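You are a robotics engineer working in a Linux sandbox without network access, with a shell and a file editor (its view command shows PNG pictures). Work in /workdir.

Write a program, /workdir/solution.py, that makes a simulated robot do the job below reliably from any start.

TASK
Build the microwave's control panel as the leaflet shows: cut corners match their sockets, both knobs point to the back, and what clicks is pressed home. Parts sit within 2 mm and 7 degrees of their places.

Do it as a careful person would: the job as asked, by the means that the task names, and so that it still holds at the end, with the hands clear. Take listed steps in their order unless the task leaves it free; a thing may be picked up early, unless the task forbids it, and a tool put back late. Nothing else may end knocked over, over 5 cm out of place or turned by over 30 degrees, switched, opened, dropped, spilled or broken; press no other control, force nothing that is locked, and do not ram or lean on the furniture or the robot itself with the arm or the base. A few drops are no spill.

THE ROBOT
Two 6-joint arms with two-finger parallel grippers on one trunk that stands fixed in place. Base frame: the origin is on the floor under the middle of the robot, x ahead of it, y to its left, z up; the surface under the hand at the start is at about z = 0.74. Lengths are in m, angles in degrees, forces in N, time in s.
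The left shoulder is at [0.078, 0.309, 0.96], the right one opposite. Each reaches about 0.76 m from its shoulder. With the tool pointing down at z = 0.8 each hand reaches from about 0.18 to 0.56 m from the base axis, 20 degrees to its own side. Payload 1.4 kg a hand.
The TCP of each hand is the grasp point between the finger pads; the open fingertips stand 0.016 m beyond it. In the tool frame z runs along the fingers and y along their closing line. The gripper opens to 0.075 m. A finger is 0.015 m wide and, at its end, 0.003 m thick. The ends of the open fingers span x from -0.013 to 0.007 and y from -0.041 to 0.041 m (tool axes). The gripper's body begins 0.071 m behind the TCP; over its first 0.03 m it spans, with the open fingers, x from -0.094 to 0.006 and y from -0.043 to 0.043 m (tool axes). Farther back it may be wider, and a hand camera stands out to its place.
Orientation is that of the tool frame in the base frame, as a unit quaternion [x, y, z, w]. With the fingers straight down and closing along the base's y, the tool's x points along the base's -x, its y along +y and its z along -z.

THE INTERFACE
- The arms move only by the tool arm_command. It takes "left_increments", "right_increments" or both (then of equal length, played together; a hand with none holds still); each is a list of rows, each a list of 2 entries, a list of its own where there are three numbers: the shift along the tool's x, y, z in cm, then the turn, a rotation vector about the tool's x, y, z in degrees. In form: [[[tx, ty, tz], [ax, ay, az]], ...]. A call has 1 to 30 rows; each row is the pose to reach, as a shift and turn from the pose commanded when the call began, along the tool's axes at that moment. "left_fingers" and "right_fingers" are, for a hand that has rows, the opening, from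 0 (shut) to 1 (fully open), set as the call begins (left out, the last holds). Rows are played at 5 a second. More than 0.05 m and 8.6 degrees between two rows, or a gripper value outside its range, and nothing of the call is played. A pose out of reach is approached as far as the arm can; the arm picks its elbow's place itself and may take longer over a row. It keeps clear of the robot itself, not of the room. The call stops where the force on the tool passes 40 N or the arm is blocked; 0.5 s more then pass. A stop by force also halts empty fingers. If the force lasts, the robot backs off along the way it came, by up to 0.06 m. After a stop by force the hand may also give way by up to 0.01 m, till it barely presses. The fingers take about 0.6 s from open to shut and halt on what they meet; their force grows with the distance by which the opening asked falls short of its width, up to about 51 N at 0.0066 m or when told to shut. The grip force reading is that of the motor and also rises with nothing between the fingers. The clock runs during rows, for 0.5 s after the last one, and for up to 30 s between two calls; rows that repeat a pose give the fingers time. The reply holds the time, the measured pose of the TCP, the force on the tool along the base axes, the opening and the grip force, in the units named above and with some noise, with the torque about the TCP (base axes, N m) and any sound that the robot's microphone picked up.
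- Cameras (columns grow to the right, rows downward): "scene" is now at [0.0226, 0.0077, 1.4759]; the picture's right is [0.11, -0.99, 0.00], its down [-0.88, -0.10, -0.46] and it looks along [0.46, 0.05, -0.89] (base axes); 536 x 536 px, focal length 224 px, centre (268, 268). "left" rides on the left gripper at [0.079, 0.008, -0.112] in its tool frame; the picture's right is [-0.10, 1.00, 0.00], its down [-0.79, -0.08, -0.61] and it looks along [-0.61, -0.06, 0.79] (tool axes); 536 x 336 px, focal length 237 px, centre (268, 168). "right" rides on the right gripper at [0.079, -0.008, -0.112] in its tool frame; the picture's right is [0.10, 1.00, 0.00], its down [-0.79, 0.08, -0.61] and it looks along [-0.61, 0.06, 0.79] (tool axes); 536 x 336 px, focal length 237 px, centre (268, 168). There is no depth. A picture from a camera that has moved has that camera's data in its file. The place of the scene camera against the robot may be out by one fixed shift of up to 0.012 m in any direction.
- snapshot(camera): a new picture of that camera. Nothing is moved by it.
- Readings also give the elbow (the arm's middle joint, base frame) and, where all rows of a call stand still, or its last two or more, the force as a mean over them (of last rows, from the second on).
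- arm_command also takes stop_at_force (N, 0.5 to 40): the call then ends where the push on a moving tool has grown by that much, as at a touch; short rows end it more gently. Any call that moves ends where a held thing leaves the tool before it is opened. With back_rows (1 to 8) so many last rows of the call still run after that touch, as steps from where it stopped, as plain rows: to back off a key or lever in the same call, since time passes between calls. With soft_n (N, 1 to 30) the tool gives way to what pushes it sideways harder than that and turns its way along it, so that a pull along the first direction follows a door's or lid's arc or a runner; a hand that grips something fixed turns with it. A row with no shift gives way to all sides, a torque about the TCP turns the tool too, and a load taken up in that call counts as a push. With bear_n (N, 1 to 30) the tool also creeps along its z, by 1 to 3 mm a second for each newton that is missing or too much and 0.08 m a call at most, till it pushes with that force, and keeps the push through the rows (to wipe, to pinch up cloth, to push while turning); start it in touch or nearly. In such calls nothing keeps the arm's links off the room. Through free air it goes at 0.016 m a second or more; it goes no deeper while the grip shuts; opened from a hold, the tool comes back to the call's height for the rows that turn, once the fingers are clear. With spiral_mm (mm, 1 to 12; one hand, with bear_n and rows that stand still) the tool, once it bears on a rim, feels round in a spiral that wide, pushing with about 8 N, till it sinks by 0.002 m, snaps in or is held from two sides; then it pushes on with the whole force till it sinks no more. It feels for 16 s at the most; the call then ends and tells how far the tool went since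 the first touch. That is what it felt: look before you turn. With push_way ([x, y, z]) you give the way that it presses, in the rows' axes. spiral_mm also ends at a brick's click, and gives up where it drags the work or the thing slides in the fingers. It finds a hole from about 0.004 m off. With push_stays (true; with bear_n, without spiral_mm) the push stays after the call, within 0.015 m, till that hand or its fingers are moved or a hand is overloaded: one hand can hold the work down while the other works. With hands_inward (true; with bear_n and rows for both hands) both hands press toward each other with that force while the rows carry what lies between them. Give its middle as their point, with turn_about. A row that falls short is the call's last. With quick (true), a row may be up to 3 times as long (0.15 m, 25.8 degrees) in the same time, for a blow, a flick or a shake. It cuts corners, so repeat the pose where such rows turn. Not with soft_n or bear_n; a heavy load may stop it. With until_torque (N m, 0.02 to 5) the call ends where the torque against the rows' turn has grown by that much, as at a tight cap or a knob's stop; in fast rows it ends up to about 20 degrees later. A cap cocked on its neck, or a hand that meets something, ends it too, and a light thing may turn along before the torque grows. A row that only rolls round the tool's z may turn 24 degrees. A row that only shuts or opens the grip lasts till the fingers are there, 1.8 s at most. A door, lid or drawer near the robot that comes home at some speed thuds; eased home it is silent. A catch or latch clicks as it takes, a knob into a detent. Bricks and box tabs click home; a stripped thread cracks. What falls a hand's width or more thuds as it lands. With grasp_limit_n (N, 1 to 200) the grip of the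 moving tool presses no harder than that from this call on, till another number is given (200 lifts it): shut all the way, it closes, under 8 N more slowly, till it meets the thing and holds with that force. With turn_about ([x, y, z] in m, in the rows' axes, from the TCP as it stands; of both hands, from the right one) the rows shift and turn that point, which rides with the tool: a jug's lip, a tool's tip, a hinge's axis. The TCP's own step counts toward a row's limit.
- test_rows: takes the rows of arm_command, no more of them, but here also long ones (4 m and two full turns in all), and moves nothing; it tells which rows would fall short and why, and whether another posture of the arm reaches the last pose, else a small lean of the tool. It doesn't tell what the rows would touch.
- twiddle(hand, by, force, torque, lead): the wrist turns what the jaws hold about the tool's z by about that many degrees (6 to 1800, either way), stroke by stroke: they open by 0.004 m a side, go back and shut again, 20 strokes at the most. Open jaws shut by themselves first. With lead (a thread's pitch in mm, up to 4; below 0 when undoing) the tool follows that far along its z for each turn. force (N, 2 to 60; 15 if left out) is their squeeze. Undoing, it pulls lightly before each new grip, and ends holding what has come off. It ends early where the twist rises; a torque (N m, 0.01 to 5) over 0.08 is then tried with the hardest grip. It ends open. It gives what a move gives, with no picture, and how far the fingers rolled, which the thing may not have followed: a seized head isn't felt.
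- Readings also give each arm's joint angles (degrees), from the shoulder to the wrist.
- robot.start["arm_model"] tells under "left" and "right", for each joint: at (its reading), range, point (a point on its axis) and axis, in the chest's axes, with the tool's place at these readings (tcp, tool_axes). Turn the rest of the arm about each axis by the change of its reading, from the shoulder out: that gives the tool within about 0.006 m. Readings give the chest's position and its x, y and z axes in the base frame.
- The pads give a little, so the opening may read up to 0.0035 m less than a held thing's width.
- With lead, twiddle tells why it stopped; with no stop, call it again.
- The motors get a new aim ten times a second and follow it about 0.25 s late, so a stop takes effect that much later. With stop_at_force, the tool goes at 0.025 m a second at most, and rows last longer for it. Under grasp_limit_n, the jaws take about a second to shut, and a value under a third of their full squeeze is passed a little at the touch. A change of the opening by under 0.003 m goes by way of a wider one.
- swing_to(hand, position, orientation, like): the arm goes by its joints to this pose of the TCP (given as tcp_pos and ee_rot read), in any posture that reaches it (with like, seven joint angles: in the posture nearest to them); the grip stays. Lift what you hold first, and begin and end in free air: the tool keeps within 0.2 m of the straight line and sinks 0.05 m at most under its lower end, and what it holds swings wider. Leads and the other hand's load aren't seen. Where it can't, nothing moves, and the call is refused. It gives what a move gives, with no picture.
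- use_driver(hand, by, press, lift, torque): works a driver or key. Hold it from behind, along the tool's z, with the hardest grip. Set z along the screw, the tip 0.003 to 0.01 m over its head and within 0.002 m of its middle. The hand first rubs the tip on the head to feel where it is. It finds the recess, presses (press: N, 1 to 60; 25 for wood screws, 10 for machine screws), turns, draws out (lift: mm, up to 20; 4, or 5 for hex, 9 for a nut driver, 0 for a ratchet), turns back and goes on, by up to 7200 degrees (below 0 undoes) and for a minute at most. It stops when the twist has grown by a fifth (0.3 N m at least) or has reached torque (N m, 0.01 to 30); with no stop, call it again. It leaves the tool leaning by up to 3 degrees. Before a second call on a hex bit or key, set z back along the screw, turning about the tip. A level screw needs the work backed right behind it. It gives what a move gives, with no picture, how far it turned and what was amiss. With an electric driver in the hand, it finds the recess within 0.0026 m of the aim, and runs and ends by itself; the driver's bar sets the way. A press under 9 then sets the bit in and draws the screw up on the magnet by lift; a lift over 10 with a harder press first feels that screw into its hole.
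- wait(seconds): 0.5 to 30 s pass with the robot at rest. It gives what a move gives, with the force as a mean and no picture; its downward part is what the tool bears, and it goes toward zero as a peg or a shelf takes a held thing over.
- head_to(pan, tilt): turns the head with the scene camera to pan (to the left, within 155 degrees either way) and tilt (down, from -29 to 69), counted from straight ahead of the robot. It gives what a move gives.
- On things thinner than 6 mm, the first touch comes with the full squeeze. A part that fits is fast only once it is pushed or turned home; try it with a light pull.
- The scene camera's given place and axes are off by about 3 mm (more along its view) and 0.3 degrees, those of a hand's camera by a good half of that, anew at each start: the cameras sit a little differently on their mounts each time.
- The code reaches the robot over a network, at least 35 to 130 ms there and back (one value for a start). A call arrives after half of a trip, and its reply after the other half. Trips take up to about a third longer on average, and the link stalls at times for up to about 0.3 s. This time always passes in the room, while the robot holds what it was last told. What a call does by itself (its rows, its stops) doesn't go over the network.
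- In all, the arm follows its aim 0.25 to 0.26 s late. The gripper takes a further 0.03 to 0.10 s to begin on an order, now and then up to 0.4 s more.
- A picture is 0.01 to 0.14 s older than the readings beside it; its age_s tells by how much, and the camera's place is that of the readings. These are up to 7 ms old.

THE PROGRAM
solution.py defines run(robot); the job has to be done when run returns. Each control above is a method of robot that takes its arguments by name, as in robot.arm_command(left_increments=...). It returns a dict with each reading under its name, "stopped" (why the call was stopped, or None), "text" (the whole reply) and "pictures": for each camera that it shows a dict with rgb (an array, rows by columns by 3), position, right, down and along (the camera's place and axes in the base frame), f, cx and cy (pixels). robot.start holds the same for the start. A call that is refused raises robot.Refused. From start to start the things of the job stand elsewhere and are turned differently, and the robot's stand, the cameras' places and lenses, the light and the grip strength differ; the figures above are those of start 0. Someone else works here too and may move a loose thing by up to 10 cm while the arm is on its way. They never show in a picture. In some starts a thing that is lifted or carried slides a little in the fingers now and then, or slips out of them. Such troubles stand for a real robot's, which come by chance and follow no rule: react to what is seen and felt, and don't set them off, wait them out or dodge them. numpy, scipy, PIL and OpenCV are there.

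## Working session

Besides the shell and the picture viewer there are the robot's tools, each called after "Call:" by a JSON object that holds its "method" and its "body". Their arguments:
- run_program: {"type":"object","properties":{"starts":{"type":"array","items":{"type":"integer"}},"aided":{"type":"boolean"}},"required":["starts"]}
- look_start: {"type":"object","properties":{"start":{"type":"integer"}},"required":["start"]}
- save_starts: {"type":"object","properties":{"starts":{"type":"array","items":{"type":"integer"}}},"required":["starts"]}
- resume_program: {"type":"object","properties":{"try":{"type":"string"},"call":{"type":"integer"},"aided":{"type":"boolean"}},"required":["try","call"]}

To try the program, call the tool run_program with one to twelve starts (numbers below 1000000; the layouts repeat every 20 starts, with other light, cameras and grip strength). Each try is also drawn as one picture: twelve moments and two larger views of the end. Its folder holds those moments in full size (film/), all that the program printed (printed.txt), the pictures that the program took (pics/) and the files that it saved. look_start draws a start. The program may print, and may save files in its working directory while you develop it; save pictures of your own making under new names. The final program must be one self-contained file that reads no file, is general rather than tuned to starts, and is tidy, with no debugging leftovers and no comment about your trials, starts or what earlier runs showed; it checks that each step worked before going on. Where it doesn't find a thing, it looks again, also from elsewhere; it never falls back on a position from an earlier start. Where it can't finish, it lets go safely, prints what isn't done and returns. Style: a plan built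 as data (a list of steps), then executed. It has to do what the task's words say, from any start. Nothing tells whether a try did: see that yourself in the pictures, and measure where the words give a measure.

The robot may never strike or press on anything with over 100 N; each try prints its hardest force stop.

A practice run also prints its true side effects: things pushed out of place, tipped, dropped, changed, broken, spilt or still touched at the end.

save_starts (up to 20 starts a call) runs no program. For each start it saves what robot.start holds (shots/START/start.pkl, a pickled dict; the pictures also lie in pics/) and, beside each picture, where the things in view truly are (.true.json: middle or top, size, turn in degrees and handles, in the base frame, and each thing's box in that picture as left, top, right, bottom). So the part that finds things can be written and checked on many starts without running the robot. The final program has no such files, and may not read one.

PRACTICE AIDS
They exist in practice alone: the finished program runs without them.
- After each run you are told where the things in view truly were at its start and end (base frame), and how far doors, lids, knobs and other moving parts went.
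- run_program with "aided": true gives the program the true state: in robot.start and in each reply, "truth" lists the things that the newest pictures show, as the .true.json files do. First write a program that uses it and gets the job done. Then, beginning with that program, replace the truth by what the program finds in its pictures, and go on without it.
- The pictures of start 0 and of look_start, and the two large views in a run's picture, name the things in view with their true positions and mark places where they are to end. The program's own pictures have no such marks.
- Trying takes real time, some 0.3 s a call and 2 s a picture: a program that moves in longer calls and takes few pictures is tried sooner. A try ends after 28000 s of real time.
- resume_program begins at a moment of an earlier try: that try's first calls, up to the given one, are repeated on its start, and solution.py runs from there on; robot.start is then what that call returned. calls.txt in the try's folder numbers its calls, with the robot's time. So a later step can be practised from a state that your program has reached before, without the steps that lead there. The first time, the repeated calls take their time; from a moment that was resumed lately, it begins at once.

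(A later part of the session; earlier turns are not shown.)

```bash
cd /workdir; cat src/j_handling.py src/c_parts.py
```

```text
# ---------------------------------------------------------------- looking about

CALIBRATION_VIEWS = ((0, -10, 15, 230, 33), (30, -45, 10, 200, 30), (60, 25, 22, 190, 40), (80, 0, 0, 200, 22), (10, -15, 38, 180, 58),
                     (-10, -85, 22, 180, 45), (70, 0, 5, 290, 42), (90, 50, 20, 170, 42))
SURVEY_VIEWS = ((45, 5, 95, 70, 0, 0), (15, 40, 70, 60, 0, 90), (5, 20, 110, 40, -30, 90), (-25, 40, 70, 50, 0, 90), (-35, 10, 120, 50, -30, 90),
                (-50, 0, 100, 75, 0, 0), (-35, 30, 90, 80, 0, -30), (-15, 40, 80, 60, 30, -90), (-25, 40, 70, 50, -30, -60),
                (-15, 40, 70, 50, -30, -60), (-5, 40, 70, 40, -30, -30), (0, 10, 85, 80, 0, 0))


def placed(things):
    return [(thing.kind.shape, thing.pose) for thing in things]


def terrain_of(bench, margin=4.0):
    held = [arm.held for arm in bench.arms]
    return Terrain(bench.board, placed(thing for thing in bench.things if thing not in held), margin)


def park(bench, arm):
    home = np.array([48 * arm.outward, 0, 100, 65, 0, 0.0])
    if np.abs(arm.joints - home).max() > 6:
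        travel(arm, arm.pose_at(home), terrain_of(bench), headroom=50)


def make_way(bench, arm):
    for other in bench.arms:
        if other is not arm:
            park(bench, other)


def viewpoint(arm, target, heading, pitch, distance, lean):
    """The tool pose whose camera sees the target from that distance, on a line that leans so far from the vertical."""
    R = pointing(heading, pitch)
    eye = target + distance * (turn(2, heading) @ turn(1, -lean))[:, 2]
    return frame(eye - R @ arm.mount[:3, 3], R)


def take_bearings(bench):
    """Finds the board and calibrates both arms on it."""
    for arm in bench.arms:
        bench.find_mount(arm)
        park(bench, arm)
    for arm in bench.arms:
        s = arm.outward
        for y, heading in ((30, -10), (-60, -25), (120, 0)):
            if bench.board is None:
                travel(arm, viewpoint(arm, np.array([520, s * y, 0]), s * heading, 15, 290, 32), terrain_of(bench))
                bench.look(arm)
        for y, heading, pitch, distance, lean in CALIBRATION_VIEWS:
            target = apply(bench.board, [-s * y, 0, 0])
            for more in range(0, 30, 5):
                T = viewpoint(arm, target, s * heading, pitch + more, distance, min(lean + more, 60))
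                if arm.leeway(T) > 8:
                    travel(arm, T, terrain_of(bench), headroom=70)
                    bench.look(arm)
                    break
        park(bench, arm)
    bench.board_sigmas = (0.01, 0.01, 0.001)


def look_around(bench, stray=0.0, wanted=lambda: False):
    """Surveys the whole table, or until something that is wanted shows; stray varies the views by some degrees."""
    for arm in bench.arms:
        make_way(bench, arm)
        for joints in SURVEY_VIEWS:
            joints = (joints + bench.rng.uniform(-stray, stray, 6) * [1, 0, 0, 0.3, 0.5, 2]) * arm.outward ** np.array([1, 0, 0, 0, 1, 1])
            travel(arm, arm.pose_at(joints), terrain_of(bench), FULL_OPENING, headroom=70)
            bench.survey(bench.look(arm))
            if wanted():
                return


def views_of(bench, spot, distance, swings):
    """Yields views of a spot from that distance, swung round it by these angles, with the arm that gets there best."""
    arm = min(bench.arms, key=lambda arm: apart(arm.root, spot) + 0.5 * apart(arm.pose, spot))
    make_way(bench, arm)
    toward = np.degrees(np.arctan2(*(spot - arm.root)[1::-1, 3]))
    terrain = terrain_of(bench)
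    for swing in swings:
        poses = (viewpoint(arm, spot[:3, 3], toward + swing, pitch, distance, pitch + 18) for pitch in (15, 25, 35, 0, 45, -15))
        pose = next((pose for pose in poses if arm.leeway(pose) > 5 and terrain.clearance(pose, hand_points(FULL_OPENING)) > 15
                     and reachable(arm, pose, 0)), None)
        if pose is not None:
            travel(arm, pose, terrain, FULL_OPENING, headroom=40)
            yield bench.look(arm, learn=False)


# ---------------------------------------------------------------- taking up and setting down

HOVER = 45.0


def spread(*sigmas):
    return np.diag(np.array(sigmas, float) ** 2)


def along_sight(eye, pose, sigma):
    """The covariance of a shift of the pose along the line of sight."""
    ray = np.r_[unit(apply(inv(pose), eye)), 0, 0, 0]
    return sigma ** 2 * np.outer(ray, ray)


def refine(view, camera, kind, pose, doubt, blockers=(), blur=0.6):
    """Updates a part's pose and its covariance from a picture taken at that camera pose; its size there may be off by blur pixels.

    Also gives the fit's support, which is not a number where too little of the part shows.
    """
    T = inv(camera) @ pose
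    size_bias = along_sight(camera[:3, 3], pose, blur * T[2, 3] ** 2 / (view.focus * kind.size[:2].mean()))
    prior = np.linalg.inv(doubt)
    fit = fit_edges(view, kind.shape, T, prior, blockers, bias=size_bias + spread(0.05, 0.05, 0.05, 0.5, 0.5, 0.1))
    if kind in KNOBS:
        fit.pose = by_pointer(view, kind, fit.pose, 24)
    return camera @ fit.pose, np.linalg.inv(prior + fit.information), fit.support if fit.count > 30 else np.nan


def nearest_turn(kind, pose, like):
    """The same placing of a symmetric part, turned to be closest to another."""
    angle = yaw_of(like) - yaw_of(pose)
    return pose @ frame(yaw=angle - wrap(angle, kind.period))


def reachable(arm, T, height):
    path = np.vstack([np.linspace(arm.joints, arm.joints_at(raised(T, height + 60)), 5)[1:], arm.joints_at(raised(T, np.array([height, 0]))),
                      arm.joints_at(frame([-8, 0, -6]) @ T)])
    return arm.allows(path)


def rise(arm, height):
    """Lifts the hand straight up, or as nearly so as the arm reaches."""
    T = raised(arm.pose, height)
    if arm.leeway(T) > 0:
        arm.glide(T, learn=False)
    else:
        arm.follow(lifted(arm.joints[None], np.array([height])), pace=0.6, learn=False)
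    if height > 20:
        arm.realign()


def inspect(bench, arm, thing):
    """Looks at a loose part from close by, and returns the view if it lies as known."""
    kind, view = thing.kind, bench.look(arm)
    if thing.askew:
        pose, _, support = refine(view, view.pose, kind, thing.pose, spread(1.5, 1.5, 1.5, 4, 4, 4), bench.around(view, thing))
    else:
        fit = recognise(view, kind, thing.pose, bench.around(view, thing))
        pose, support = nearest_turn(kind, fit.pose, thing.pose), fit.support
    note('  inspect', pose[:3, 3], yaw_of(pose), support, truth_at(pose, 25))  #D
    if not support > 0.6:
        bench.forget(thing, thing.pose)
        bench.survey(view)
        raise Trouble(f'the {kind.name} is not where it was')
    before, thing.pose, thing.score, thing.distance = thing.pose, pose, support, 200
    if abs(gap(before, pose)[5]) > 12:
        raise Trouble(f'the {kind.name} lies another way round')
    return view


def pick(bench, thing, choices):
    """Takes a part up in the first of these ways that the robot allows, and returns the hold as it turned out."""
    kind = thing.kind
    for cost, hold, opening in choices[:12]:
        make_way(bench, hold.arm)
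        if reachable(hold.arm, thing.pose @ hold.tool, HOVER):
            break
    else:
        raise Trouble(f'no hand can take the {kind.name}')
    arm = hold.arm
    note('PICK', kind.name, thing.pose[:2, 3], yaw_of(thing.pose), arm.side, 'cost', cost, 'width', hold.grip.width, 'opening', opening, 'pitch', np.degrees(np.arcsin(-hold.tool[2, 0])), 'heading', wrap(yaw_of(thing.pose @ hold.tool) - 180))  #D
    travel(arm, raised(thing.pose @ hold.tool, HOVER), terrain_of(bench), opening)
    view = inspect(bench, arm, thing)
    doubt = along_sight(view.pose[:3, 3], thing.pose, 1.0 if view.anchored else 2.0) + spread(0.5, 0.5, 0.3, 0.6, 0.6, 2)
    pose = view.to_arm @ thing.pose

    def tool():
        return (pose if thing.askew else level(pose, pose[2, 3])) @ hold.tool

    def follow_up(motion):
        view = bench.look(arm, anchor=False)
        new, new_doubt, support = refine(view, view.pose, kind, pose, doubt + motion, bench.around(view, thing))
        note('  track', gap(pose, new), support, 'z', new[2, 3], 'tool', gap(new @ hold.tool, arm.pose))  #D
        if support < 0.4:
            raise Trouble(f'lost sight of the {kind.name}')
        return new, new_doubt

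    arm.settle(raised(tool(), 14), 2.5, 4)
    pose, doubt = follow_up(spread(0.5, 0.5, 0.3, 0.1, 0.1, 0.3))
    for _ in range(3):
        arm.settle(tool(), 1.8, 1.1)
        pose, doubt = follow_up(spread(0.4, 0.4, 0.25, 0.1, 0.1, 0.3))
        miss = arm.pose[:3, 3] - (pose @ hold.tool)[:3, 3]
        if np.hypot(*miss[:2]) < 2.5 and abs(miss[2]) < 1.5:
            break
    arm.grip(0)
    note('  gripped', arm.opening, arm.reply[f'{arm.side}_grasp_force'])  #D
    if abs(arm.opening + 1.3 - hold.grip.width) > 3.5:
        raise Trouble(f'the fingers missed the {kind.name}')
    arm.held, arm.in_hand = thing, pinched(kind, hold.grip, inv(arm.pose) @ pose)
    arm.hand_doubt = in_pads(arm, np.eye(4), 0.8, 0.3, 0.8, 0.4, 1.0, 0.4) + doubt * np.outer(*2 * [[1, 1, 1, 0, 0, 0]])
    arm.hand_doubt[5, 5] += 25 * kind.round
    arm.hand_doubt[2, 2] -= 0.55
    thing.askew = False
    check_hold(bench, arm, bench.look(arm, anchor=False), 0.6)
    rise(arm, 25)
    check_hold(bench, arm, bench.look(arm, anchor=False), 0.6)
    return Hold(arm, inv(arm.in_hand), hold.grip)


def pinched(kind, grip, in_hand):
    """Where shutting fingers leave a part: midway between the pads, with the sides that they meet flat against them."""
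    centre = frame([grip.x, 0, grip.tip + 3])
    T = in_hand @ centre
    across = T[1, :3] * [1, 1, 0]
    across = T[:3, :3] @ unit(across if kind.round else np.round(across))
    axis = np.cross(across, [0, 1, 0])
    return frame(T[:3, 3] * [1, 0, 1], rot(unit(axis) * np.degrees(np.arcsin(np.linalg.norm(axis)))) @ T[:3, :3]) @ inv(centre)


def in_pads(arm, axes, *sigmas):
    """The covariance of the held part's pose for these spreads of a shift and turn between the pads, along axes of the tool."""
    across = carry_over(inv(arm.in_hand) @ frame([0, 0, 11]) @ axes)
    return across @ spread(*sigmas) @ across.T


def check_hold(bench, arm, view, blur=2.5):
    """Measures anew how the part sits in the hand; it may have slid down, or turned about the line between the pads."""
    kind, blockers = arm.held.kind, bench.around(view, arm.held)
    if arm.opening < 3:
        raise Trouble(f'the {kind.name} slipped out')
    plumb = frame(R=turn(1, np.degrees(np.arctan2(-arm.pose[2, 0], -arm.pose[2, 2]))))
    doubt = arm.hand_doubt + in_pads(arm, plumb, 0.12, 0.08, 0.5, 0.05, 0.6, 0.05) + spread(0, 0, 0, 0, 0, kind.round)
    best = refine(view, arm.mount, kind, arm.in_hand, doubt, blockers, blur)
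    if best[2] < 0.62:
        doubt = doubt + in_pads(arm, plumb, 0.7, 0.1, 2, 0.1, 3, 0.1)
        pads = frame([0, 0, 11]) @ plumb
        others = [refine(view, arm.mount, kind, pads @ nudge([0, 0, drop, 0, swing, 0]) @ inv(pads) @ arm.in_hand, doubt, blockers)
                  for drop in (0, 3, -3, 6, 10) for swing in (0, -7, 7, -15, 15, -25, 25)]
        best = max([best, *others], key=lambda found: np.nan_to_num(found[2]) + 0.23 * (found is best))
    note('  in hand', gap(arm.in_hand, best[0]), best[2], 'opening', arm.opening)  #D
    if np.abs(gap(arm.in_hand, best[0]) / [1, 1, 1, 3, 3, 3]).max() > 1.2: note('NOTE slid', np.round(gap(arm.in_hand, best[0])), best[2])  #D
    if best[2] < 0.42:
        raise Trouble(f'the {kind.name} has shifted in the fingers')
    arm.in_hand, arm.hand_doubt = best[:2]


def let_go(bench, hold, pose):
    """Opens the fingers halfway to whatever stands beside them and rises straight up, leaving the part at that pose."""
    arm, terrain = hold.arm, terrain_of(bench, margin=0.3)
    tool = raised(pose @ inv(arm.in_hand), 2)
    free = next((more for more in range(2, 28) if terrain.clearance(tool, finger_points(hold.grip.width + more)) < 0), 28)
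    arm.relax()
    arm.held.pose, arm.held = pose, None
    arm.grip(min(hold.grip.width + np.clip(free / 2, 4, 0.7 * hold.grip.room), FULL_OPENING))
    rise(arm, 32)


def put(bench, hold, spot):
    """Sets the held part down on the table."""
    arm = hold.arm
    note('PUT', spot[:2, 3], yaw_of(spot))  #D
    travel(arm, raised(spot, 20) @ inv(arm.in_hand), terrain_of(bench))
    view = bench.look(arm)
    check_hold(bench, arm, view)
    down = view.to_arm @ spot @ inv(arm.in_hand)
    arm.work([(3, raised(down, 4), 0 * UP), (3, raised(down, -2), 0 * UP), (3, raised(down, -2), -2 * UP)], foot_of(hold))
    note('  down', gap(view.to_arm @ spot, arm.pose @ arm.in_hand))  #D
    let_go(bench, hold, level(inv(view.to_arm) @ arm.pose @ arm.in_hand))


def foot_of(hold):
    """The point of the held part's foot that lies under the fingers, in the tool's frame."""
    return apply(hold.arm.in_hand, [hold.grip.x, 0, 0])


# ---------------------------------------------------------------- the parts, the board and the hand


@dataclass
class Grip:
    """Where the fingers take a part: along its x, at which heading, how wide, with their tips how high, and how much wider they may open.

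    Some grips only serve to move the part on the table.
    """
    x: float
    heading: float
    width: float
    tip: float
    room: float = 20.0
    seats: bool = True


@dataclass(eq=False)
class Kind:
    """A sort of part; it looks the same when turned by its period. Its weight is given in N where it bends the arm."""
    name: str
    colour: str
    shape: Shape
    period: float
    grips: list
    weight: float = 0.0

    def __post_init__(self):
        self.size = np.ptp(self.shape.corners, axis=0)
        self.round = any(grip.heading % 90 for grip in self.grips)


def box_grips(width, depth, tip):
    return [Grip(0, heading, width if heading % 180 else depth, tip) for heading in (-90, 0, 90, 180)]


def round_grips(diameter, tip):
    return [Grip(0, heading, diameter, tip) for heading in range(-150, 181, 30)]


def shafted(outline, paint):
    return Shape([prism(outline, 0, 15.9, paint), prism(disc(11.3), 15.9, 17.7, 'brass'), prism(disc(5.6), 15.9, 33.7, 'steel')])


def capped(base, shoulder, cap, height, paint, marks=()):
    return Shape([prism(base, 0, shoulder, paint), prism(cap, shoulder, height - 1.5, paint),
                  prism(cap, height - 1.5, height, paint, grown(cap, -1.5)), *marks])


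def knob(diameter):
    pointer = span(-1, 1, 0.13 * diameter, 0.45 * diameter)
    return Shape([prism(disc(diameter - 0.3, corners=32), 0, 16.9, 'white'), decal(pointer, 17.3, 'black')])


def fascia():
    def block(x0, x1, y0, y1, z0=13.2):
        return prism(span(x0, x1, y0, y1), z0, 16, 'fascia')

    solids, x = [block(-160, 160, -29.1, -27, 0), block(-160, 160, 27, 29.1, 0)], -160
    for at, width, depth in ((-114, 43.6, 19.7), (-44, 8, 8), (14, 8, 8), (74, 14.8, 20.7), (98, 14.8, 20.7), (126, 19.7, 27.8)):
        left, right = at - width / 2, at + width / 2
        solids += [block(x, left, -27, 27), block(left, right, depth / 2, 27), block(left, right, -27, -depth / 2)]
        x = right
    return Shape(solids + [block(x, 160, -27, 27)], 2.5)


def fuse():
    lying = frame([0, 0, 3], turn(0, 90))
    return Shape([prism(disc(6), -10, 10, 'white', T=lying), prism(disc(6.2), 10, 16, 'steel', T=lying),
                  prism(disc(6.2), -16, -10, 'steel', T=lying)], 1.0)


def board():
    solids = [prism(rect(329.1, 67.3), -BOARD_TOP, -1.4, 'black'), prism(rect(319.2, 57.5), -1.4, 0, 'board')]
    for x, outline in ((-114, rect(50, 28, 7)), (-74, rect(16, 22, 5)), (-44, rect(30, 34, 8)), (14, rect(42, 42, 10)),
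                       (50, disc(16)), (74, rect(12, 20)), (98, rect(12, 20)), (126, rect(24, 34))):
        solids += ring(grown(outline, 0.67) + (x, 0), grown(outline, 2.6) + (x, 0), 0, RIM, 'cream')
    for x in POSTS[:, 0]:
        solids += [prism(disc(11.1, (x, 0)), 0, 7.5, 'cream'), prism(disc(6, (x, 0)), 7.5, 18, 'cream')]
    return Shape(solids, 2.5)


def fingers(opening, step=0.0):
    solids = []
    for side in (-1, 1):
        tip, middle, root = (span(x0, x1, side * (opening / 2 + y0), side * (opening / 2 + y1))
                             for x0, x1, y0, y1 in ((-7, 4.6, 0.4, 3.3), (-25.6, 6.9, -0.4, 6.9), (-73, 7.3, 6.2, 22.3)))
        solids += [prism(middle, -14, 16, 'black', tip), prism(root, -52, -14, 'black', middle)]
    return Shape(solids, step)


def palm(opening):
    half = opening / 2
    return Shape([prism(span(-100, 9, -max(48, half + 24), max(48, half + 24)), -110, -60, 'black')]
                 + [prism(span(-80, 8, side * (half + 4), side * (half + 24)), -60, -52, 'black') for side in (-1, 1)], 0)


BOARD_TOP, RIM, GROOVE = 16.6, 4.75, 12.0
POSTS = np.array([(-151.0, 0, 0), (151.0, 0, 0)])
BOARD = board()
CLIPS = Shape([prism(span(-22.5, -13.5, side * 9.5, side * 15.5), 0, 11, 'steel') for side in (-1, 1)], 0)
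BOLT_TABS = Shape([prism(rect(376, 26), -BOARD_TOP, -8, 'black')], 0)
STRIPES = [decal(rect(11, 1.5, at=(0, y)), 30.5, 'white') for y in (-4, 0, 4)]

FUSE = Kind('fuse', 'white', fuse(), 180, [Grip(0, heading, 32, 0.8) for heading in (0, 180)])
BLOCK = Kind('grooved block', 'warm', Shape([prism(rect(40, 16), 0, 14, 'wood')]), 180, [])
BUZZER = Kind('buzzer', 'dark', Shape([prism(disc(15.7, corners=24), 0, 12.9, 'black'), decal(disc(3, corners=8), 12.9, 'steel')], 1.0),
              30, round_grips(16, 6.5))
RELAY = Kind('relay', 'warm', Shape([prism(rect(16, 22, 5.1), 0, 16.1, 'orange')], 1.0), 360, box_grips(16, 22, 7.5))
DISPLAY = Kind('display module', 'blue', Shape([prism(rect(49.7, 27.7, 7), 0, 16.7, 'blue'), decal(rect(38, 16), 16.7, 'black')]),
               360, box_grips(50, 28, 7.5))
TIMER = Kind('timer', 'warm', shafted(rect(42, 42, 10), 'zinc'), 360, box_grips(42, 42, 7.5))
SELECTOR = Kind('selector', 'warm', shafted(rect(30, 34, 8), 'brown'), 360, box_grips(30, 34, 7.5))
SWITCH = Kind('microswitch', 'dark', Shape([prism(rect(11.9, 19.9), 0, 13.1, 'black'), prism(rect(4, 6), 13.1, 15.5, 'white')], 1.0),
              180, box_grips(12, 20, 6.5))
PLUNGER = Kind('door plunger', 'dark', capped(rect(24, 34), 17.6, rect(18.7, 26.7), 30.5, 'black', STRIPES), 180, box_grips(24, 34, 8))
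START_KEY = Kind('start keycap', 'green', capped(rect(16.8, 24.8), 8.3, rect(13.5, 19.6), 21.6, 'green'), 180, box_grips(13.7, 19.8, 12))
STOP_KEY = Kind('stop keycap', 'red', capped(rect(16.8, 24.8), 8.3, rect(13.5, 19.6), 21.6, 'red'), 180, box_grips(13.7, 19.8, 12))
FASCIA = Kind('fascia', 'white', fascia(), 360, [Grip(x, heading, 58, 5) for x in (-30, 0, 30) for heading in (0, 180)]
              + [Grip(x, heading, width, 9.5, 11, False) for x, width in ((98.8, 34.8), (-147.9, 24.2), (147.9, 24.2)) for heading in (-90, 90)], 1.2)
BEZEL = Kind('bezel', 'dark', Shape(ring(rect(42.8, 18.3), rect(51.8, 27.8), 3.1, 11.2, 'black') + [prism(rect(42.8, 18.3), 0, 3.4, 'pane')]),
             180, box_grips(52, 28, 4.8))
SMALL_KNOB = Kind('small knob', 'white', knob(28), 360, round_grips(28, 5))
LARGE_KNOB = Kind('large knob', 'white', knob(38), 360, round_grips(38, 5))
KNOBS, KEYS = (SMALL_KNOB, LARGE_KNOB), (START_KEY, STOP_KEY)
PANEL = Shape(BOARD.solids[:2] + [(low + 7.5 * UP, high + 7.5 * UP, paint) for low, high, paint in FASCIA.shape.solids], 2.5)
KINDS = (FUSE, BLOCK, BUZZER, RELAY, DISPLAY, TIMER, SELECTOR, SWITCH, PLUNGER, START_KEY, STOP_KEY, FASCIA, BEZEL, SMALL_KNOB, LARGE_KNOB)


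@dataclass(eq=False)
class Thing:
    """A part in the world, with how well and from how far it was last seen; it is askew if it does not stand flat on the table."""
    kind: Kind
    pose: np.ndarray
    score: float = 1.0
    distance: float = 0.0
    fitted: bool = False
    askew: bool = False
```

```bash
cd /workdir; cat src/g_seeing.py src/e_fitting.py
```

```text
# ---------------------------------------------------------------- finding things in pictures

WORK_AREA = np.array([[175.0, -640.0], [815.0, 640.0]])


class Colours:
    """Sorts the pixels that show the free table, or something on it, by how they differ from the table around them.

    A white sheet that runs out over the table's back edge is the leaflet, and is left out.
    """

    def __init__(self, view, hidden):
        self.view = view
        grid = np.stack(np.meshgrid(*(np.arange(n, dtype='f4') for n in view.size)), -1)
        ground = view.ground(grid, 15.0)[..., :2]
        self.open = ((ground > WORK_AREA[0]) & (ground < WORK_AREA[1])).all(-1) & ~view.cover(view.blockers + hidden, 3)
        soft = cv2.GaussianBlur(view.tone, (0, 0), 0.7)
        bluish = self.open & (soft[..., 1] < np.percentile(soft[self.open][:, 1] if self.open.any() else 0, 30) + 0.1)
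        usual = np.median(soft[bluish], 0) if bluish.any() else tone(RGB[0])
        plain = (self.open & (np.abs(soft - usual) < [0.6, 0.12, 0.06]).all(-1)).astype('f4')[..., None]
        table = ((cv2.blur(soft * plain, (61, 61)) + 0.03 * usual) / (cv2.blur(plain, (61, 61))[..., None] + 0.03))
        light, warm, green = np.moveaxis(soft - table, -1, 0)
        neutral = (warm < 0.4) & (np.abs(green) < 0.3)
        classes = dict(red=green < -0.25, green=green > 0.42, warm=(warm > 0.36) & (green > -0.25) & (green < 0.3),
                       blue=warm < -0.25, white=neutral & (warm > 0.1) & (light > 0.03),
                       dark=neutral & (light < -0.1) & ((warm > 0.11) | (light < -0.75)))
        for contour in cv2.findContours((classes['white'] & self.open).astype('u1'), cv2.RETR_EXTERNAL, cv2.CHAIN_APPROX_NONE)[0]:
            if (ground[contour[:, 0, 1], contour[:, 0, 0], 0] > WORK_AREA[1, 0] - 12).sum() > 40:
                self.open = cv2.drawContours(self.open.astype('u1'), [contour], 0, 0, cv2.FILLED) > 0
        self.classes = {name: mask & self.open for name, mask in classes.items()}
        self.filled = self.open & (np.any(list(classes.values()), 0) | (warm > 0.12))
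        across_fuse = cv2.morphologyEx(self.classes['warm'].astype('u1'), cv2.MORPH_CLOSE, np.ones((11, 11), 'u1')) > 0
        self.classes['warm'] |= across_fuse & self.open & (self.filled | (light > 0.1))

    def blobs(self, colour):
        """The pixels of each patch of that colour, with its holes filled."""
        mask = cv2.morphologyEx(self.classes[colour].astype('u1'), cv2.MORPH_OPEN, np.ones((2, 2), 'u1'), anchor=(0, 0))
        mask = cv2.morphologyEx(mask, cv2.MORPH_CLOSE, np.ones((3, 3), 'u1'))
        for contour in cv2.findContours(mask, cv2.RETR_EXTERNAL, cv2.CHAIN_APPROX_SIMPLE)[0]:
            if cv2.contourArea(contour) > 14:
                patch = cv2.drawContours(np.zeros_like(mask), [contour], 0, 1, cv2.FILLED)
                yield np.argwhere(patch)[:, ::-1].astype(float)

    def agreement(self, kind, pose, blob=None):
        """The share of the part's outline that is in the open, and how well that share is filled; with a blob, by that alone and with bare table round it."""
        outline = self.view.cover([(kind.shape, inv(self.view.pose) @ pose)])
        uv = self.view.pixel(apply(pose, kind.shape.corners))
        seen = outline & self.open
        shown = seen.sum() / max(1, outline.sum()) * self.view.inside(uv, 0).mean()
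        if not seen.any():
            return 0.0, 0.0
        inner = cv2.erode(seen.astype('u1'), np.ones((3, 3), 'u1')) > 0
        match = self.filled[inner if inner.any() else seen].mean()
        if blob is not None:
            near, far = (cv2.dilate(outline.astype('u1'), np.ones((n, n), 'u1')) > 0 for n in (5, 9))
            fringe = far & ~near & self.open
            match *= near[blob[:, 1].astype(int), blob[:, 0].astype(int)].mean() * (1 - (self.filled & fringe).sum() / max(1, fringe.sum()))
        return shown, match


def best_placings(colours, kind, poses, shifts):
    """For each pose, its shift along the table at which the picture changes colour most as the part's edges would make it."""
    view, found = colours.view, []
    scale = np.array([0.7, 1.2, 1.2], 'f4')
    blur = max(0.8, 1.0 * view.focus / np.linalg.norm(poses[0][:3, 3] - view.pose[:3, 3]))
    soft = cv2.GaussianBlur(np.dstack([view.tone, colours.open.astype('f4')]), (0, 0), blur * 0.7)
    for pose in poses:
        edges = Edges(view, kind.shape, inv(view.pose) @ pose, margin=-400)
        chosen = np.flatnonzero(edges.painted)
        chosen = chosen[::len(chosen) // 130 + 1]
        if len(chosen) < 8:
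            continue
        paints, normal = edges.paints[:, chosen], edges.normal[chosen]
        way = unit((tone(RGB)[paints[1]] - tone(RGB)[paints[0]]) * scale) * scale
        uv = view.project(edges.P[chosen] + (shifts @ view.pose[:3, :3])[:, None])
        after, before = sample(soft, uv + blur * normal), sample(soft, uv - blur * normal)
        step = np.tanh(((after - before)[..., :3] * way).sum(2) / 0.25)
        score = np.where(view.inside(uv) & (np.minimum(after, before)[..., 3] > 0.9), step - 0.15, 0).mean(1)
        found.append((score.max(), frame(shifts[score.argmax()]) @ pose))
    return [pose for _, pose in sorted(found, key=lambda entry: -entry[0])]


def refit(view, kind, pose, blockers=(), reaches=(3, 2)):
    """Fits a part that stands level, near that pose and at its height."""
    prior = knowledge(4, 4, 0.4, 0.2, 0.2, 8)
    fit = fit_edges(view, kind.shape, inv(view.pose) @ pose, prior, blockers, reaches)
    if kind in KNOBS:
        fit = fit_edges(view, kind.shape, by_pointer(view, kind, fit.pose), prior, blockers, reaches)
        fit.pose = by_pointer(view, kind, fit.pose, 10)
    fit.pose = view.pose @ fit.pose
    return fit


def by_pointer(view, kind, T, within=180):
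    """A knob's pose before the camera, turned along the dark line on its top; the line need not quite meet the middle."""
    line = np.array([(0, share * kind.size[0], kind.size[2]) for share in np.linspace(0.17, 0.42, 14)])

    def darkness(poses):
        left, middle, right = (sample(view.tone, view.project(apply(poses, line + [x, 0, 0])))[..., 0] for x in (-2, 0, 2))
        return np.minimum(left, right) - middle, (left + right) / 2 - middle

    turned = T @ frame(yaw=np.arange(-within, within, 2.0))
    T = turned[np.median(darkness(turned)[0], 1).argmax()]
    yaws, offsets, _ = lattice(np.arange(-9, 9, 0.5), np.arange(-1.5, 1.51, 0.1), [0]).T
    score = darkness(T @ frame(yaw=yaws) @ frame(np.outer(offsets, [1, 0, 0])))[1].mean(1)
    weights = np.exp(60 * score / max(score.max(), 0.05) - 0.5 * (offsets / 0.5) ** 2)
    return T @ frame(yaw=weights @ yaws / weights.sum())


def recognise(view, kind, pose, blockers=()):
    """Fits a part near a known pose by its edges alone, as glare can wash out its colour, and tries which way round it lies."""
    edges = Edges(view, kind.shape, inv(view.pose) @ pose, view.blockers + list(blockers))
    if len(edges.uv) < 12:
        return Fit(pose, None, 0.0, 0)
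    shifts = lattice(np.arange(-12, 12.1, 1.0), np.arange(-12, 12.1, 1.0), [0])
    uv = view.project(edges.P + (shifts @ view.pose[:3, :3])[:, None])
    soft = cv2.GaussianBlur(view.tone, (0, 0), 0.8)
    score = np.tanh(np.linalg.norm(sample(soft, uv + 1.2 * edges.normal) - sample(soft, uv - 1.2 * edges.normal), axis=2) / 0.25).mean(1)
    starts = [pose, *frame(shifts[score.argmax()]) @ pose @ frame(yaw=np.array([0, -7, 7] if kind is not FASCIA else [0]))]
    best = max((refit(view, kind, start, blockers, (4, 3, 2)) for start in starts), key=lambda fit: fit.support)
    if kind in KNOBS:
        return best
    others = [refit(view, kind, best.pose @ frame(yaw=yaw), blockers) for yaw in range(90, int(kind.period), 90)]
    note('  recognise', kind.name, gap(pose, best.pose), best.support, [o.support for o in others])  #D
    return max([best, *others], key=lambda fit: fit.support + 0.02 * (fit is best))


def match(colours, kind, blob, height=0.0):
    """The best reading of a blob as a part of that kind standing at that height, or None."""
    view = colours.view
    waist = height + 0.6 * min(kind.size[2], 22)
    points = view.ground(blob, waist)
    middle = np.r_[points[:, :2].mean(0), height]
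    outline = np.argwhere(view.cover([(kind.shape, inv(view.pose) @ frame(middle))]))[:, ::-1]
    if not len(outline) or not (0.05 if kind is FASCIA else 0.22) < len(blob) / len(outline) < (4 if kind in (FASCIA, FUSE) else 2.3):
        return None
    middle[:2] += (middle[:2] - view.ground(outline, waist)[:, :2].mean(0)).clip(-6, 6)
    sight = middle - view.pose[:3, 3]
    axis = np.degrees(np.arctan2(sight[1], sight[0]))
    along, across, yaws = np.arange(-16, 11, 2.0), np.arange(-7.5, 8, 1.5), np.arange(0, kind.period, 360 if kind.round else 12)
    if kind is FASCIA:
        values, vectors = np.linalg.eigh(np.cov(points[:, :2].T))
        if values[1] < 15 ** 2:
            return None
        axis = np.degrees(np.arctan2(*vectors[::-1, 1]))
        (x, y), sides, angle = cv2.minAreaRect(points[:, :2].astype('f4'))
        axis = angle + 90 * round(wrap(axis - angle, 180) / 90)
        spare = max(15, 175 - max(sides) / 2)
        middle, along, across = np.array([x, y, height]), np.arange(-spare, spare, 3), np.arange(-15, 16, 2.5)
        yaws = np.add.outer([0, 180], [-3, -1.5, 0, 1.5, 3]).ravel() + axis
    shifts = apply(frame(yaw=axis), [(x, y, 0) for x in along for y in across])
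    best = None
    for pose in best_placings(colours, kind, frame(middle, yaw=yaws), shifts)[:3]:
        fit = refit(view, kind, pose)
        shown, agreement = colours.agreement(kind, fit.pose, blob)
        score = fit.support * agreement * min(1, shown / (0.45 if kind is FASCIA else 0.8))
        if best is None or score > best.score:
            best = Thing(kind, fit.pose, score, np.linalg.norm(fit.pose[:3, 3] - view.pose[:3, 3]))
    return best


class Bench:
    """What is known of the table: the arms' calibration, the board's place and the parts."""

    def __init__(self, robot):
        self.robot, self.sounds = robot, []
        self.arms = [Arm(robot, side, self.sounds) for side in ('left', 'right')]
        self.board, self.board_sigmas, self.covariance = None, (30, 30, 5), None
        self.things, self.missed = [], {}
        self.rng = np.random.default_rng(0)

    def loose(self):
        return [thing for thing in self.things if not thing.fitted and all(arm.held is not thing for arm in self.arms)]

    def lacks(self, kind):
        """How many parts of that kind are still to be fitted."""
        return 1 + (kind is SWITCH) - sum(thing.kind is kind for thing in self.things if thing not in self.loose())

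    def forget(self, thing, near):
        """Strikes a thing off the list, noting where to look for it."""
        self.things.remove(thing)
        self.missed[thing.kind] = near

    def place_of(self, thing):
        return next((arm.pose @ arm.in_hand for arm in self.arms if arm.held is thing), thing.pose)

    def in_the_way(self, view, things):
        return [(thing.kind.shape, inv(view.pose) @ self.place_of(thing)) for thing in things]

    def around(self, view, thing):
        """What may hide some of a thing in that view: the board and the thing's neighbours."""
        place = self.place_of(thing)
        others = [other for other in self.things if other is not thing and apart(self.place_of(other), place) < 90 + other.kind.size[0] / 2]
        return self.in_the_way(view, others) + [(shape, inv(view.pose) @ self.board) for shape in (BOARD, CLIPS) if apart(place, self.board) < 200]

    def look(self, arm, anchor=True, learn=True):
        """A picture from that arm's camera, posed by the board where it shows and else by the arm's readings."""
        picture = self.robot.snapshot(camera=arm.side)
        trace_truth(picture)  #D
        hand = inv(arm.mount)
        view = View(picture['pictures'][arm.side], arm.pose @ arm.mount, [(fingers(arm.opening), hand), (palm(arm.opening), hand)])
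        if self.board is None:
            self.board = self.spot_board(view)
        view.anchored = anchor and self.board is not None and self.anchor(arm, view, learn)
        view.to_arm = arm.pose @ arm.mount @ inv(view.pose)
        if not any(other.sightings for other in self.arms):
            self.board = None
        trace_view(self, arm, view)  #D
        return view

    def find_mount(self, arm):
        """Corrects the camera's given place on the hand by where it sees the fingers."""
        picture = self.robot.snapshot(camera=arm.side)['pictures'][arm.side]
        DBG['calls'] += 1  #D
        hand, shape = inv(arm.given_mount), fingers(arm.opening, 1.5)
        view = View(picture, arm.pose @ arm.given_mount, [(palm(arm.opening), hand)])
        prior = carry_over(hand).T @ knowledge(1.5, 1.5, 3, 0.2, 0.2, 0.2) @ carry_over(hand)
        near = search_edges(view, shape, hand, np.linalg.inv(prior), self.rng)
        fit = fit_edges(view, shape, near, prior, reaches=(5, 3, 2.5), expected=hand, by_paint=True)
        note('mount', arm.side, gap(arm.given_mount, inv(fit.pose)), fit.support)  #D
        if fit.support > 0.55:
            arm.given_mount = inv(fit.pose)
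        return fit.support > 0.55

    @staticmethod
    def spot_board(view):
        """A first guess at the board's place, from a green patch of its size."""
        green = cv2.morphologyEx((view.tone[..., 2] > 0.3).astype('u1'), cv2.MORPH_CLOSE, np.ones((7, 7), 'u1'))
        for contour in sorted(cv2.findContours(green, cv2.RETR_EXTERNAL, cv2.CHAIN_APPROX_NONE)[0], key=cv2.contourArea)[:-4:-1]:
            (x, y), sides, angle = cv2.minAreaRect(view.ground(contour[:, 0], BOARD_TOP)[:, :2].astype('f4'))
            if 260 < max(sides) < 400 and 35 < min(sides) < 110:
                return frame([x, y, BOARD_TOP], yaw=wrap(angle + 90 * (sides[1] > sides[0]) + 90, 180) - 90)
        return None

    def doubt(self, arm):
        """The covariance of a nudge of the arm's camera, as its calibration has it."""
        first = len(ERROR_SIGMAS) * self.arms.index(arm)
        own = slice(first, first + len(ERROR_SIGMAS))
        spread = np.diag(ERROR_SIGMAS ** 2) if self.covariance is None else self.covariance[own, own]
        J = gap(arm.pose @ arm.mount, arm.camera_for(arm.q, arm.aim, arm.errors + 1e-3 * np.eye(len(ERROR_SIGMAS)))) / 1e-3
        return 2 * J.T @ spread @ J + np.diag([1, 1, 1, 0.25, 0.25, 0.25]) ** 2

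    def anchor(self, arm, view, learn):
        T = inv(view.pose) @ self.board
        lids = [thing for thing in self.things if thing.fitted and thing.kind is FASCIA]
        shape = PANEL if lids else BOARD
        blockers = self.in_the_way(view, [thing for thing in self.things if thing not in lids and apart(self.place_of(thing), self.board) < 260])
        edges = Edges(view, shape, T, view.blockers + blockers)
        if len(edges.uv) < 100 or np.median(edges.P[:, 2]) > 400:
            return False
        across = carry_over(inv(T))
        spread = across @ self.doubt(arm) @ across.T
        if not any(other.sightings for other in self.arms):
            spread = np.diag([12, 12, 15, 4, 4, 3]) ** 2
        elif not arm.sightings:
            spread += np.diag([15, 15, 0, 0, 0, 3]) ** 2
        vague = np.median((edges.J @ spread * edges.J).sum(1)) > 2.5 ** 2
        for attempt in range(5 if vague else 2):
            near = search_edges(view, shape, T, spread * (1 if vague else 4), self.rng, blockers) if vague or attempt else T
            fit = fit_edges(view, shape, near, np.linalg.inv(spread), blockers, (4, 3, 2.5) if vague else (4, 2.5), T, True)
            if fit.support > (0.55 if vague or attempt else 0.45):
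                break
        else:
            note('no anchor', arm.side, fit.support, fit.count)  #D
            return False
        note('anchor', arm.side, len(arm.sightings), attempt, fit.support, fit.count, gap(arm.pose, self.board @ inv(fit.pose) @ inv(arm.mount)))  #D
        if learn and not lids and (not arm.sightings or np.abs(arm.q - arm.sightings[-1][0]).max() > 6):
            across = carry_over(fit.pose)
            spread = across @ np.linalg.inv(fit.information + 1e-3 * np.eye(6)) @ across.T + np.diag([0.3, 0.3, 0.3, 0.1, 0.1, 0.1]) ** 2
            arm.sightings.append((arm.q, arm.aim, inv(fit.pose), np.linalg.inv(np.linalg.cholesky(spread))))
            del arm.sightings[12:-30]
            self.board, self.covariance = calibrate(self.arms, self.board, self.board_sigmas, 4 if len(arm.sightings) < 6 else 1)
        view.pose = self.board @ inv(fit.pose)
        return True

    def colours(self, view):
        busy = [thing for thing in self.things if thing not in self.loose()]
        T = inv(view.pose) @ self.board
        return Colours(view, [(BOARD, T), (BOLT_TABS, T)] + self.in_the_way(view, busy))

    def survey(self, view):
        """Brings the list of loose things up to date."""
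        colours = self.colours(view)
        eye = view.pose[:3, 3]
        for thing in self.loose():
            if not self.lacks(thing.kind):
                thing.score = min(thing.score, 0.3)
            if np.linalg.norm(thing.pose[:3, 3] - eye) < 1.3 * max(thing.distance, 300):
                shown, filled = colours.agreement(thing.kind, thing.pose)
                if shown > (0.3 if thing.kind is FASCIA else 0.7) and filled < (0.6 if thing.kind is FASCIA else 0.2):
                    note('gone', thing.kind.name, thing.pose[:2, 3])  #D
                    self.forget(thing, thing.pose)
        known, found = self.loose(), []
        for colour in colours.classes:
            for blob in colours.blobs(colour):
                spot = frame(view.ground(blob.mean(0), 10.0))
                distance = np.linalg.norm(spot[:3, 3] - eye)
                there = [thing for thing in known if covers(thing, spot, 8)]
                if distance > 560 or any(thing.score > 0.72 and thing.distance < 1.35 * distance for thing in there):
                    continue
                readings = [match(colours, kind, blob) for kind in KINDS if kind.colour == colour and self.lacks(kind)]
                best = max(filter(None, readings), key=lambda thing: thing.score, default=None)
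                if best is not None and best.score > 0.42 and (np.abs(best.pose[:2, 3] - WORK_AREA.mean(0)) < np.ptp(WORK_AREA, axis=0) / 2 - 8).all():
                    note('  saw', best.kind.name, best.pose[:2, 3], yaw_of(best.pose), best.distance, [r.score for r in readings if r])  #D
                    found.append(best)
        found.sort(key=lambda thing: -thing.score * thing.kind.size[:2].prod() ** 0.2)
        kept = []
        for thing in found:
            if not any(clash(thing, other) for other in kept) and self.enter(thing):
                kept.append(thing)
                if thing.kind is BLOCK:
                    kept += self.find_fuse(view, thing)
        return colours

    def enter(self, new):
        """Takes a sighting into the list, unless a better one stands in its place."""
        rivals = [thing for thing in self.loose() if clash(thing, new)]
        if any(worth(thing) > worth(new) for thing in rivals):
            return False
        self.things = [thing for thing in self.things if thing not in rivals] + [new]
        return True

    def find_fuse(self, view, block):
        fit = refit(view, FUSE, level(block.pose, block.pose[2, 3] + GROOVE))
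        note('  fuse', fit.support, gap(block.pose, fit.pose))  #D
        self.things = [thing for thing in self.things if thing.fitted or thing.kind is not FUSE or apart(thing.pose, block.pose) > 30
                       or thing not in self.loose()]
        if fit.support < 0.45 or not self.lacks(FUSE):
            return []
        self.things.append(Thing(FUSE, fit.pose, block.score, block.distance))
        return self.things[-1:]


def worth(thing):
    return thing.score * thing.kind.size[:2].prod() ** 0.15 / max(thing.distance, 200) ** 0.7


def covers(thing, spot, margin):
    return (np.abs((inv(thing.pose) @ spot)[:2, 3]) < thing.kind.size[:2] / 2 + margin).all()


def clash(a, b):
    if {a.kind, b.kind} == {FUSE, BLOCK} and abs(a.pose[2, 3] - b.pose[2, 3]) > GROOVE / 2:
        return False
    return covers(a, b.pose, b.kind.size[:2].min() / 2 - 3) and covers(b, a.pose, a.kind.size[:2].max() / 2)\
        or covers(b, a.pose, a.kind.size[:2].min() / 2 - 3) and covers(a, b.pose, b.kind.size[:2].max() / 2)


# ---------------------------------------------------------------- fitting shapes to pictures


def sample(image, uv):
    uv = uv.astype('f4')
    return cv2.remap(image, uv[..., 0], uv[..., 1], cv2.INTER_LINEAR, borderMode=cv2.BORDER_REPLICATE)


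def tone(rgb):
    """Brightness, warmth and greenness, all as logarithms."""
    r, g, b = np.moveaxis(np.log(rgb + 8.0), -1, 0)
    return np.stack([(r + g + b) / 3, r - b, g - (r + b) / 2], -1).astype('f4')


def knowledge(*sigmas):
    return np.diag(np.array(sigmas, float) ** -2)


class View:
    """A picture with the world pose of its camera and the shapes (in the camera's frame) that always block it."""

    def __init__(self, picture, pose, blockers=()):
        self.rgb = np.asarray(picture['rgb'])[:, :, :3].astype('f4')
        self.focus, self.centre = picture['f'], np.array([picture['cx'], picture['cy']]) - 0.5
        self.size = np.array(self.rgb.shape[1::-1])
        self.tone = tone(self.rgb)
        self.pose, self.blockers = pose, list(blockers)

    def project(self, P):
        return P[..., :2] / np.maximum(P[..., 2:], 1.0) * self.focus + self.centre

    def pixel(self, X):
        return self.project(apply(inv(self.pose), X))

    def rays(self, uv):
        return np.concatenate([(uv - self.centre) / self.focus, np.ones_like(uv[..., :1])], -1)

    def ground(self, uv, height):
        """Where the rays through these pixels come down to that height."""
        rays = self.rays(np.asarray(uv, float)) @ self.pose[:3, :3].T
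        return self.pose[:3, 3] + rays * (height - self.pose[2, 3]) / np.minimum(rays[..., 2:], -1e-3)

    def inside(self, uv, margin=3):
        return ((uv > margin) & (uv < self.size - 1 - margin)).all(-1)

    def cover(self, shapes, margin=0):
        """The pixels of shapes that are posed in the camera's frame."""
        mask = np.zeros(self.rgb.shape[:2], 'u1')
        for shape, T in shapes:
            for low, high, _ in shape.solids:
                P = apply(T, np.vstack([low, high]))
                if P[:, 2].max() > 10:
                    uv = self.project(np.c_[P[:, :2], np.maximum(P[:, 2], 10)])
                    cv2.fillConvexPoly(mask, cv2.convexHull(np.round(uv * 8).astype('i4')), 1, shift=3)
        return cv2.dilate(mask, np.ones((2 * margin + 1,) * 2, 'u1')) > 0


class Edges:
    """The edge points that a view shows of a shape at T before the camera, and how they move with a nudge of T."""

    def __init__(self, view, shape, T, blockers=(), margin=3):
        eye = inv(T)[:3, 3] - shape.points
        a, b = (eye * shape.face_a).sum(1) > 0, (eye * shape.face_b).sum(1) > 0
        P = apply(T, shape.points)
        uv = view.project(P)
        normal = unit(view.project(P + shape.tangents @ T[:3, :3].T) - uv)[:, ::-1] * [1, -1]
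        index = np.flatnonzero(np.where(shape.rounded, a != b, a | b) & (P[:, 2] > 20) & view.inside(uv, margin))
        index = index[shape.cast(T, view.rays(uv[index]))[0] > P[index, 2] - 0.4]
        for other, pose in blockers:
            near = view.project(apply(pose, other.corners))
            suspect = index[((uv[index] > near.min(0) - 3) & (uv[index] < near.max(0) + 3)).all(1)]
            for side in (-2, 2) if len(suspect) else ():
                depth = other.cast(pose, view.rays(uv[suspect] + side * normal[suspect]))[0]
                index = np.setdiff1d(index, suspect[depth < P[suspect, 2] - 1])
        faces = np.array([shape.cast(T, view.rays(uv[index] + side * normal[index]))[1] for side in (-0.8, 0.8)])
        paints = np.where(faces < 0, 0, shape.paints[faces])
        creased = (paints[0] > 0) & ((shape.normals[faces[0]] * shape.normals[faces[1]]).sum(1) < 0.8)
        keep = (paints[0] != paints[1]) | creased
        self.index, self.paints = index[keep], paints[:, keep]
        self.P, self.uv, self.normal = P[self.index], uv[self.index], normal[self.index]
        self.painted = self.paints[0] != self.paints[1]
        slope = np.c_[self.normal, -(self.normal * self.P[:, :2]).sum(1) / self.P[:, 2]] * view.focus / self.P[:, 2:] @ T[:3, :3]
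        self.J = np.c_[slope, np.radians(np.cross(shape.points[self.index], slope))]

    def steps(self, view, reach, by_paint):
        """For each point, the four strongest colour steps across the edge: their distances in pixels and their weights."""
        along = np.arange(-reach - 1, reach + 1.01, 0.5)
        line = self.uv[:, None] + along[:, None] * self.normal[:, None]
        sideways = (self.normal[:, ::-1] * [1, -1])[:, None]
        profile = sum(sample(view.rgb, line + k * sideways) for k in (-1, 0, 1)) / 3
        change = profile[:, 3:] + profile[:, 2:-1] - profile[:, 1:-2] - profile[:, :-3]
        if by_paint:
            strength = np.maximum((change * unit(RGB[self.paints[1]] - RGB[self.paints[0]])[:, None]).sum(2), 0)
        else:
            strength = np.linalg.norm(change, axis=2)
        before, peak, after = strength[:, :-2], strength[:, 1:-1], strength[:, 2:]
        at = along[2:-3] + 0.25 + 0.25 * (before - after) / np.minimum(before + after - 2 * peak, -1e-6)
        peak = np.where((peak > before) & (peak >= after), peak, 0)
        best = np.argsort(-peak, 1)[:, :4]
        weight = np.minimum(np.take_along_axis(peak, best, 1) / 40, 1) ** 2 * np.where(self.painted, 1, 0.5)[:, None]
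        return np.take_along_axis(at, best, 1).clip(-reach - 1, reach + 1), weight


@dataclass
class Fit:
    pose: np.ndarray
    information: np.ndarray
    support: float
    count: int


def fit_edges(view, shape, T, prior, blockers=(), reaches=(4, 2.5), expected=None, by_paint=False, bias=np.zeros((6, 6))):
    """Moves the shape, posed at T before the camera, onto the picture's edges, held to the expected pose by the prior."""
    expected = T if expected is None else expected
    for reach in reaches:
        edges = Edges(view, shape, T, view.blockers + list(blockers))
        if len(edges.uv) < 8:
            return Fit(T, np.zeros((6, 6)), 0.0, 0)
        at, weight = edges.steps(view, reach, by_paint)
        pull, move = prior @ gap(T, expected), np.zeros(6)
        for sigma in np.geomspace(reach / 2, 0.7, 6):
            share = weight * np.exp(-0.5 * ((at - (edges.J @ move)[:, None]) / sigma) ** 2)
            share /= share.sum(1, keepdims=True) + 0.15
            information = edges.J.T @ (edges.J * share.sum(1, keepdims=True)) / (2 * sigma ** 2)
            soften = np.linalg.inv(np.eye(6) + information @ bias)
            information = soften @ information
            move = np.linalg.solve(information + prior, soften @ edges.J.T @ (share * at).sum(1) / (2 * sigma ** 2) + pull)
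        T = T @ nudge(move)
    counted = edges.painted if edges.painted.any() else slice(None)
    return Fit(T, information, share.sum(1)[counted].mean(), len(edges.uv))


def search_edges(view, shape, T, spread, rng, blockers=()):
    """A cross-entropy search for the pose, within that covariance of T, at which the paints change where they should."""
    edges = Edges(view, shape, T, view.blockers + list(blockers))
    chosen = rng.permutation(np.flatnonzero(edges.painted))[:300]
    if len(chosen) < 20:
        return T
    scale = np.array([0.6, 1.2, 1.2], 'f4')
    points, normal = shape.points[edges.index[chosen]], edges.normal[chosen]
    way = unit((tone(RGB)[edges.paints[1, chosen]] - tone(RGB)[edges.paints[0, chosen]]) * scale) * scale
    mean, prior = np.zeros(6), np.linalg.inv(spread)
    for blur in (5, 4, 3, 2.5, 2, 1.5, 1, 1):
        soft = cv2.GaussianBlur(view.tone, (0, 0), blur * 0.7)
        moves = rng.multivariate_normal(mean, spread, 800)
        uv = view.project(apply(T @ nudge(moves), points))
        step = ((sample(soft, uv + blur * normal) - sample(soft, uv - blur * normal)) * way).sum(2)
        best = moves[np.argsort(0.004 * (moves @ prior * moves).sum(1) - np.tanh(step / 0.35).mean(1))[:40]]
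        mean, spread = best.mean(0), np.cov(best.T) * 1.4 + 1e-6 * np.eye(6)
    return T @ nudge(mean)
```

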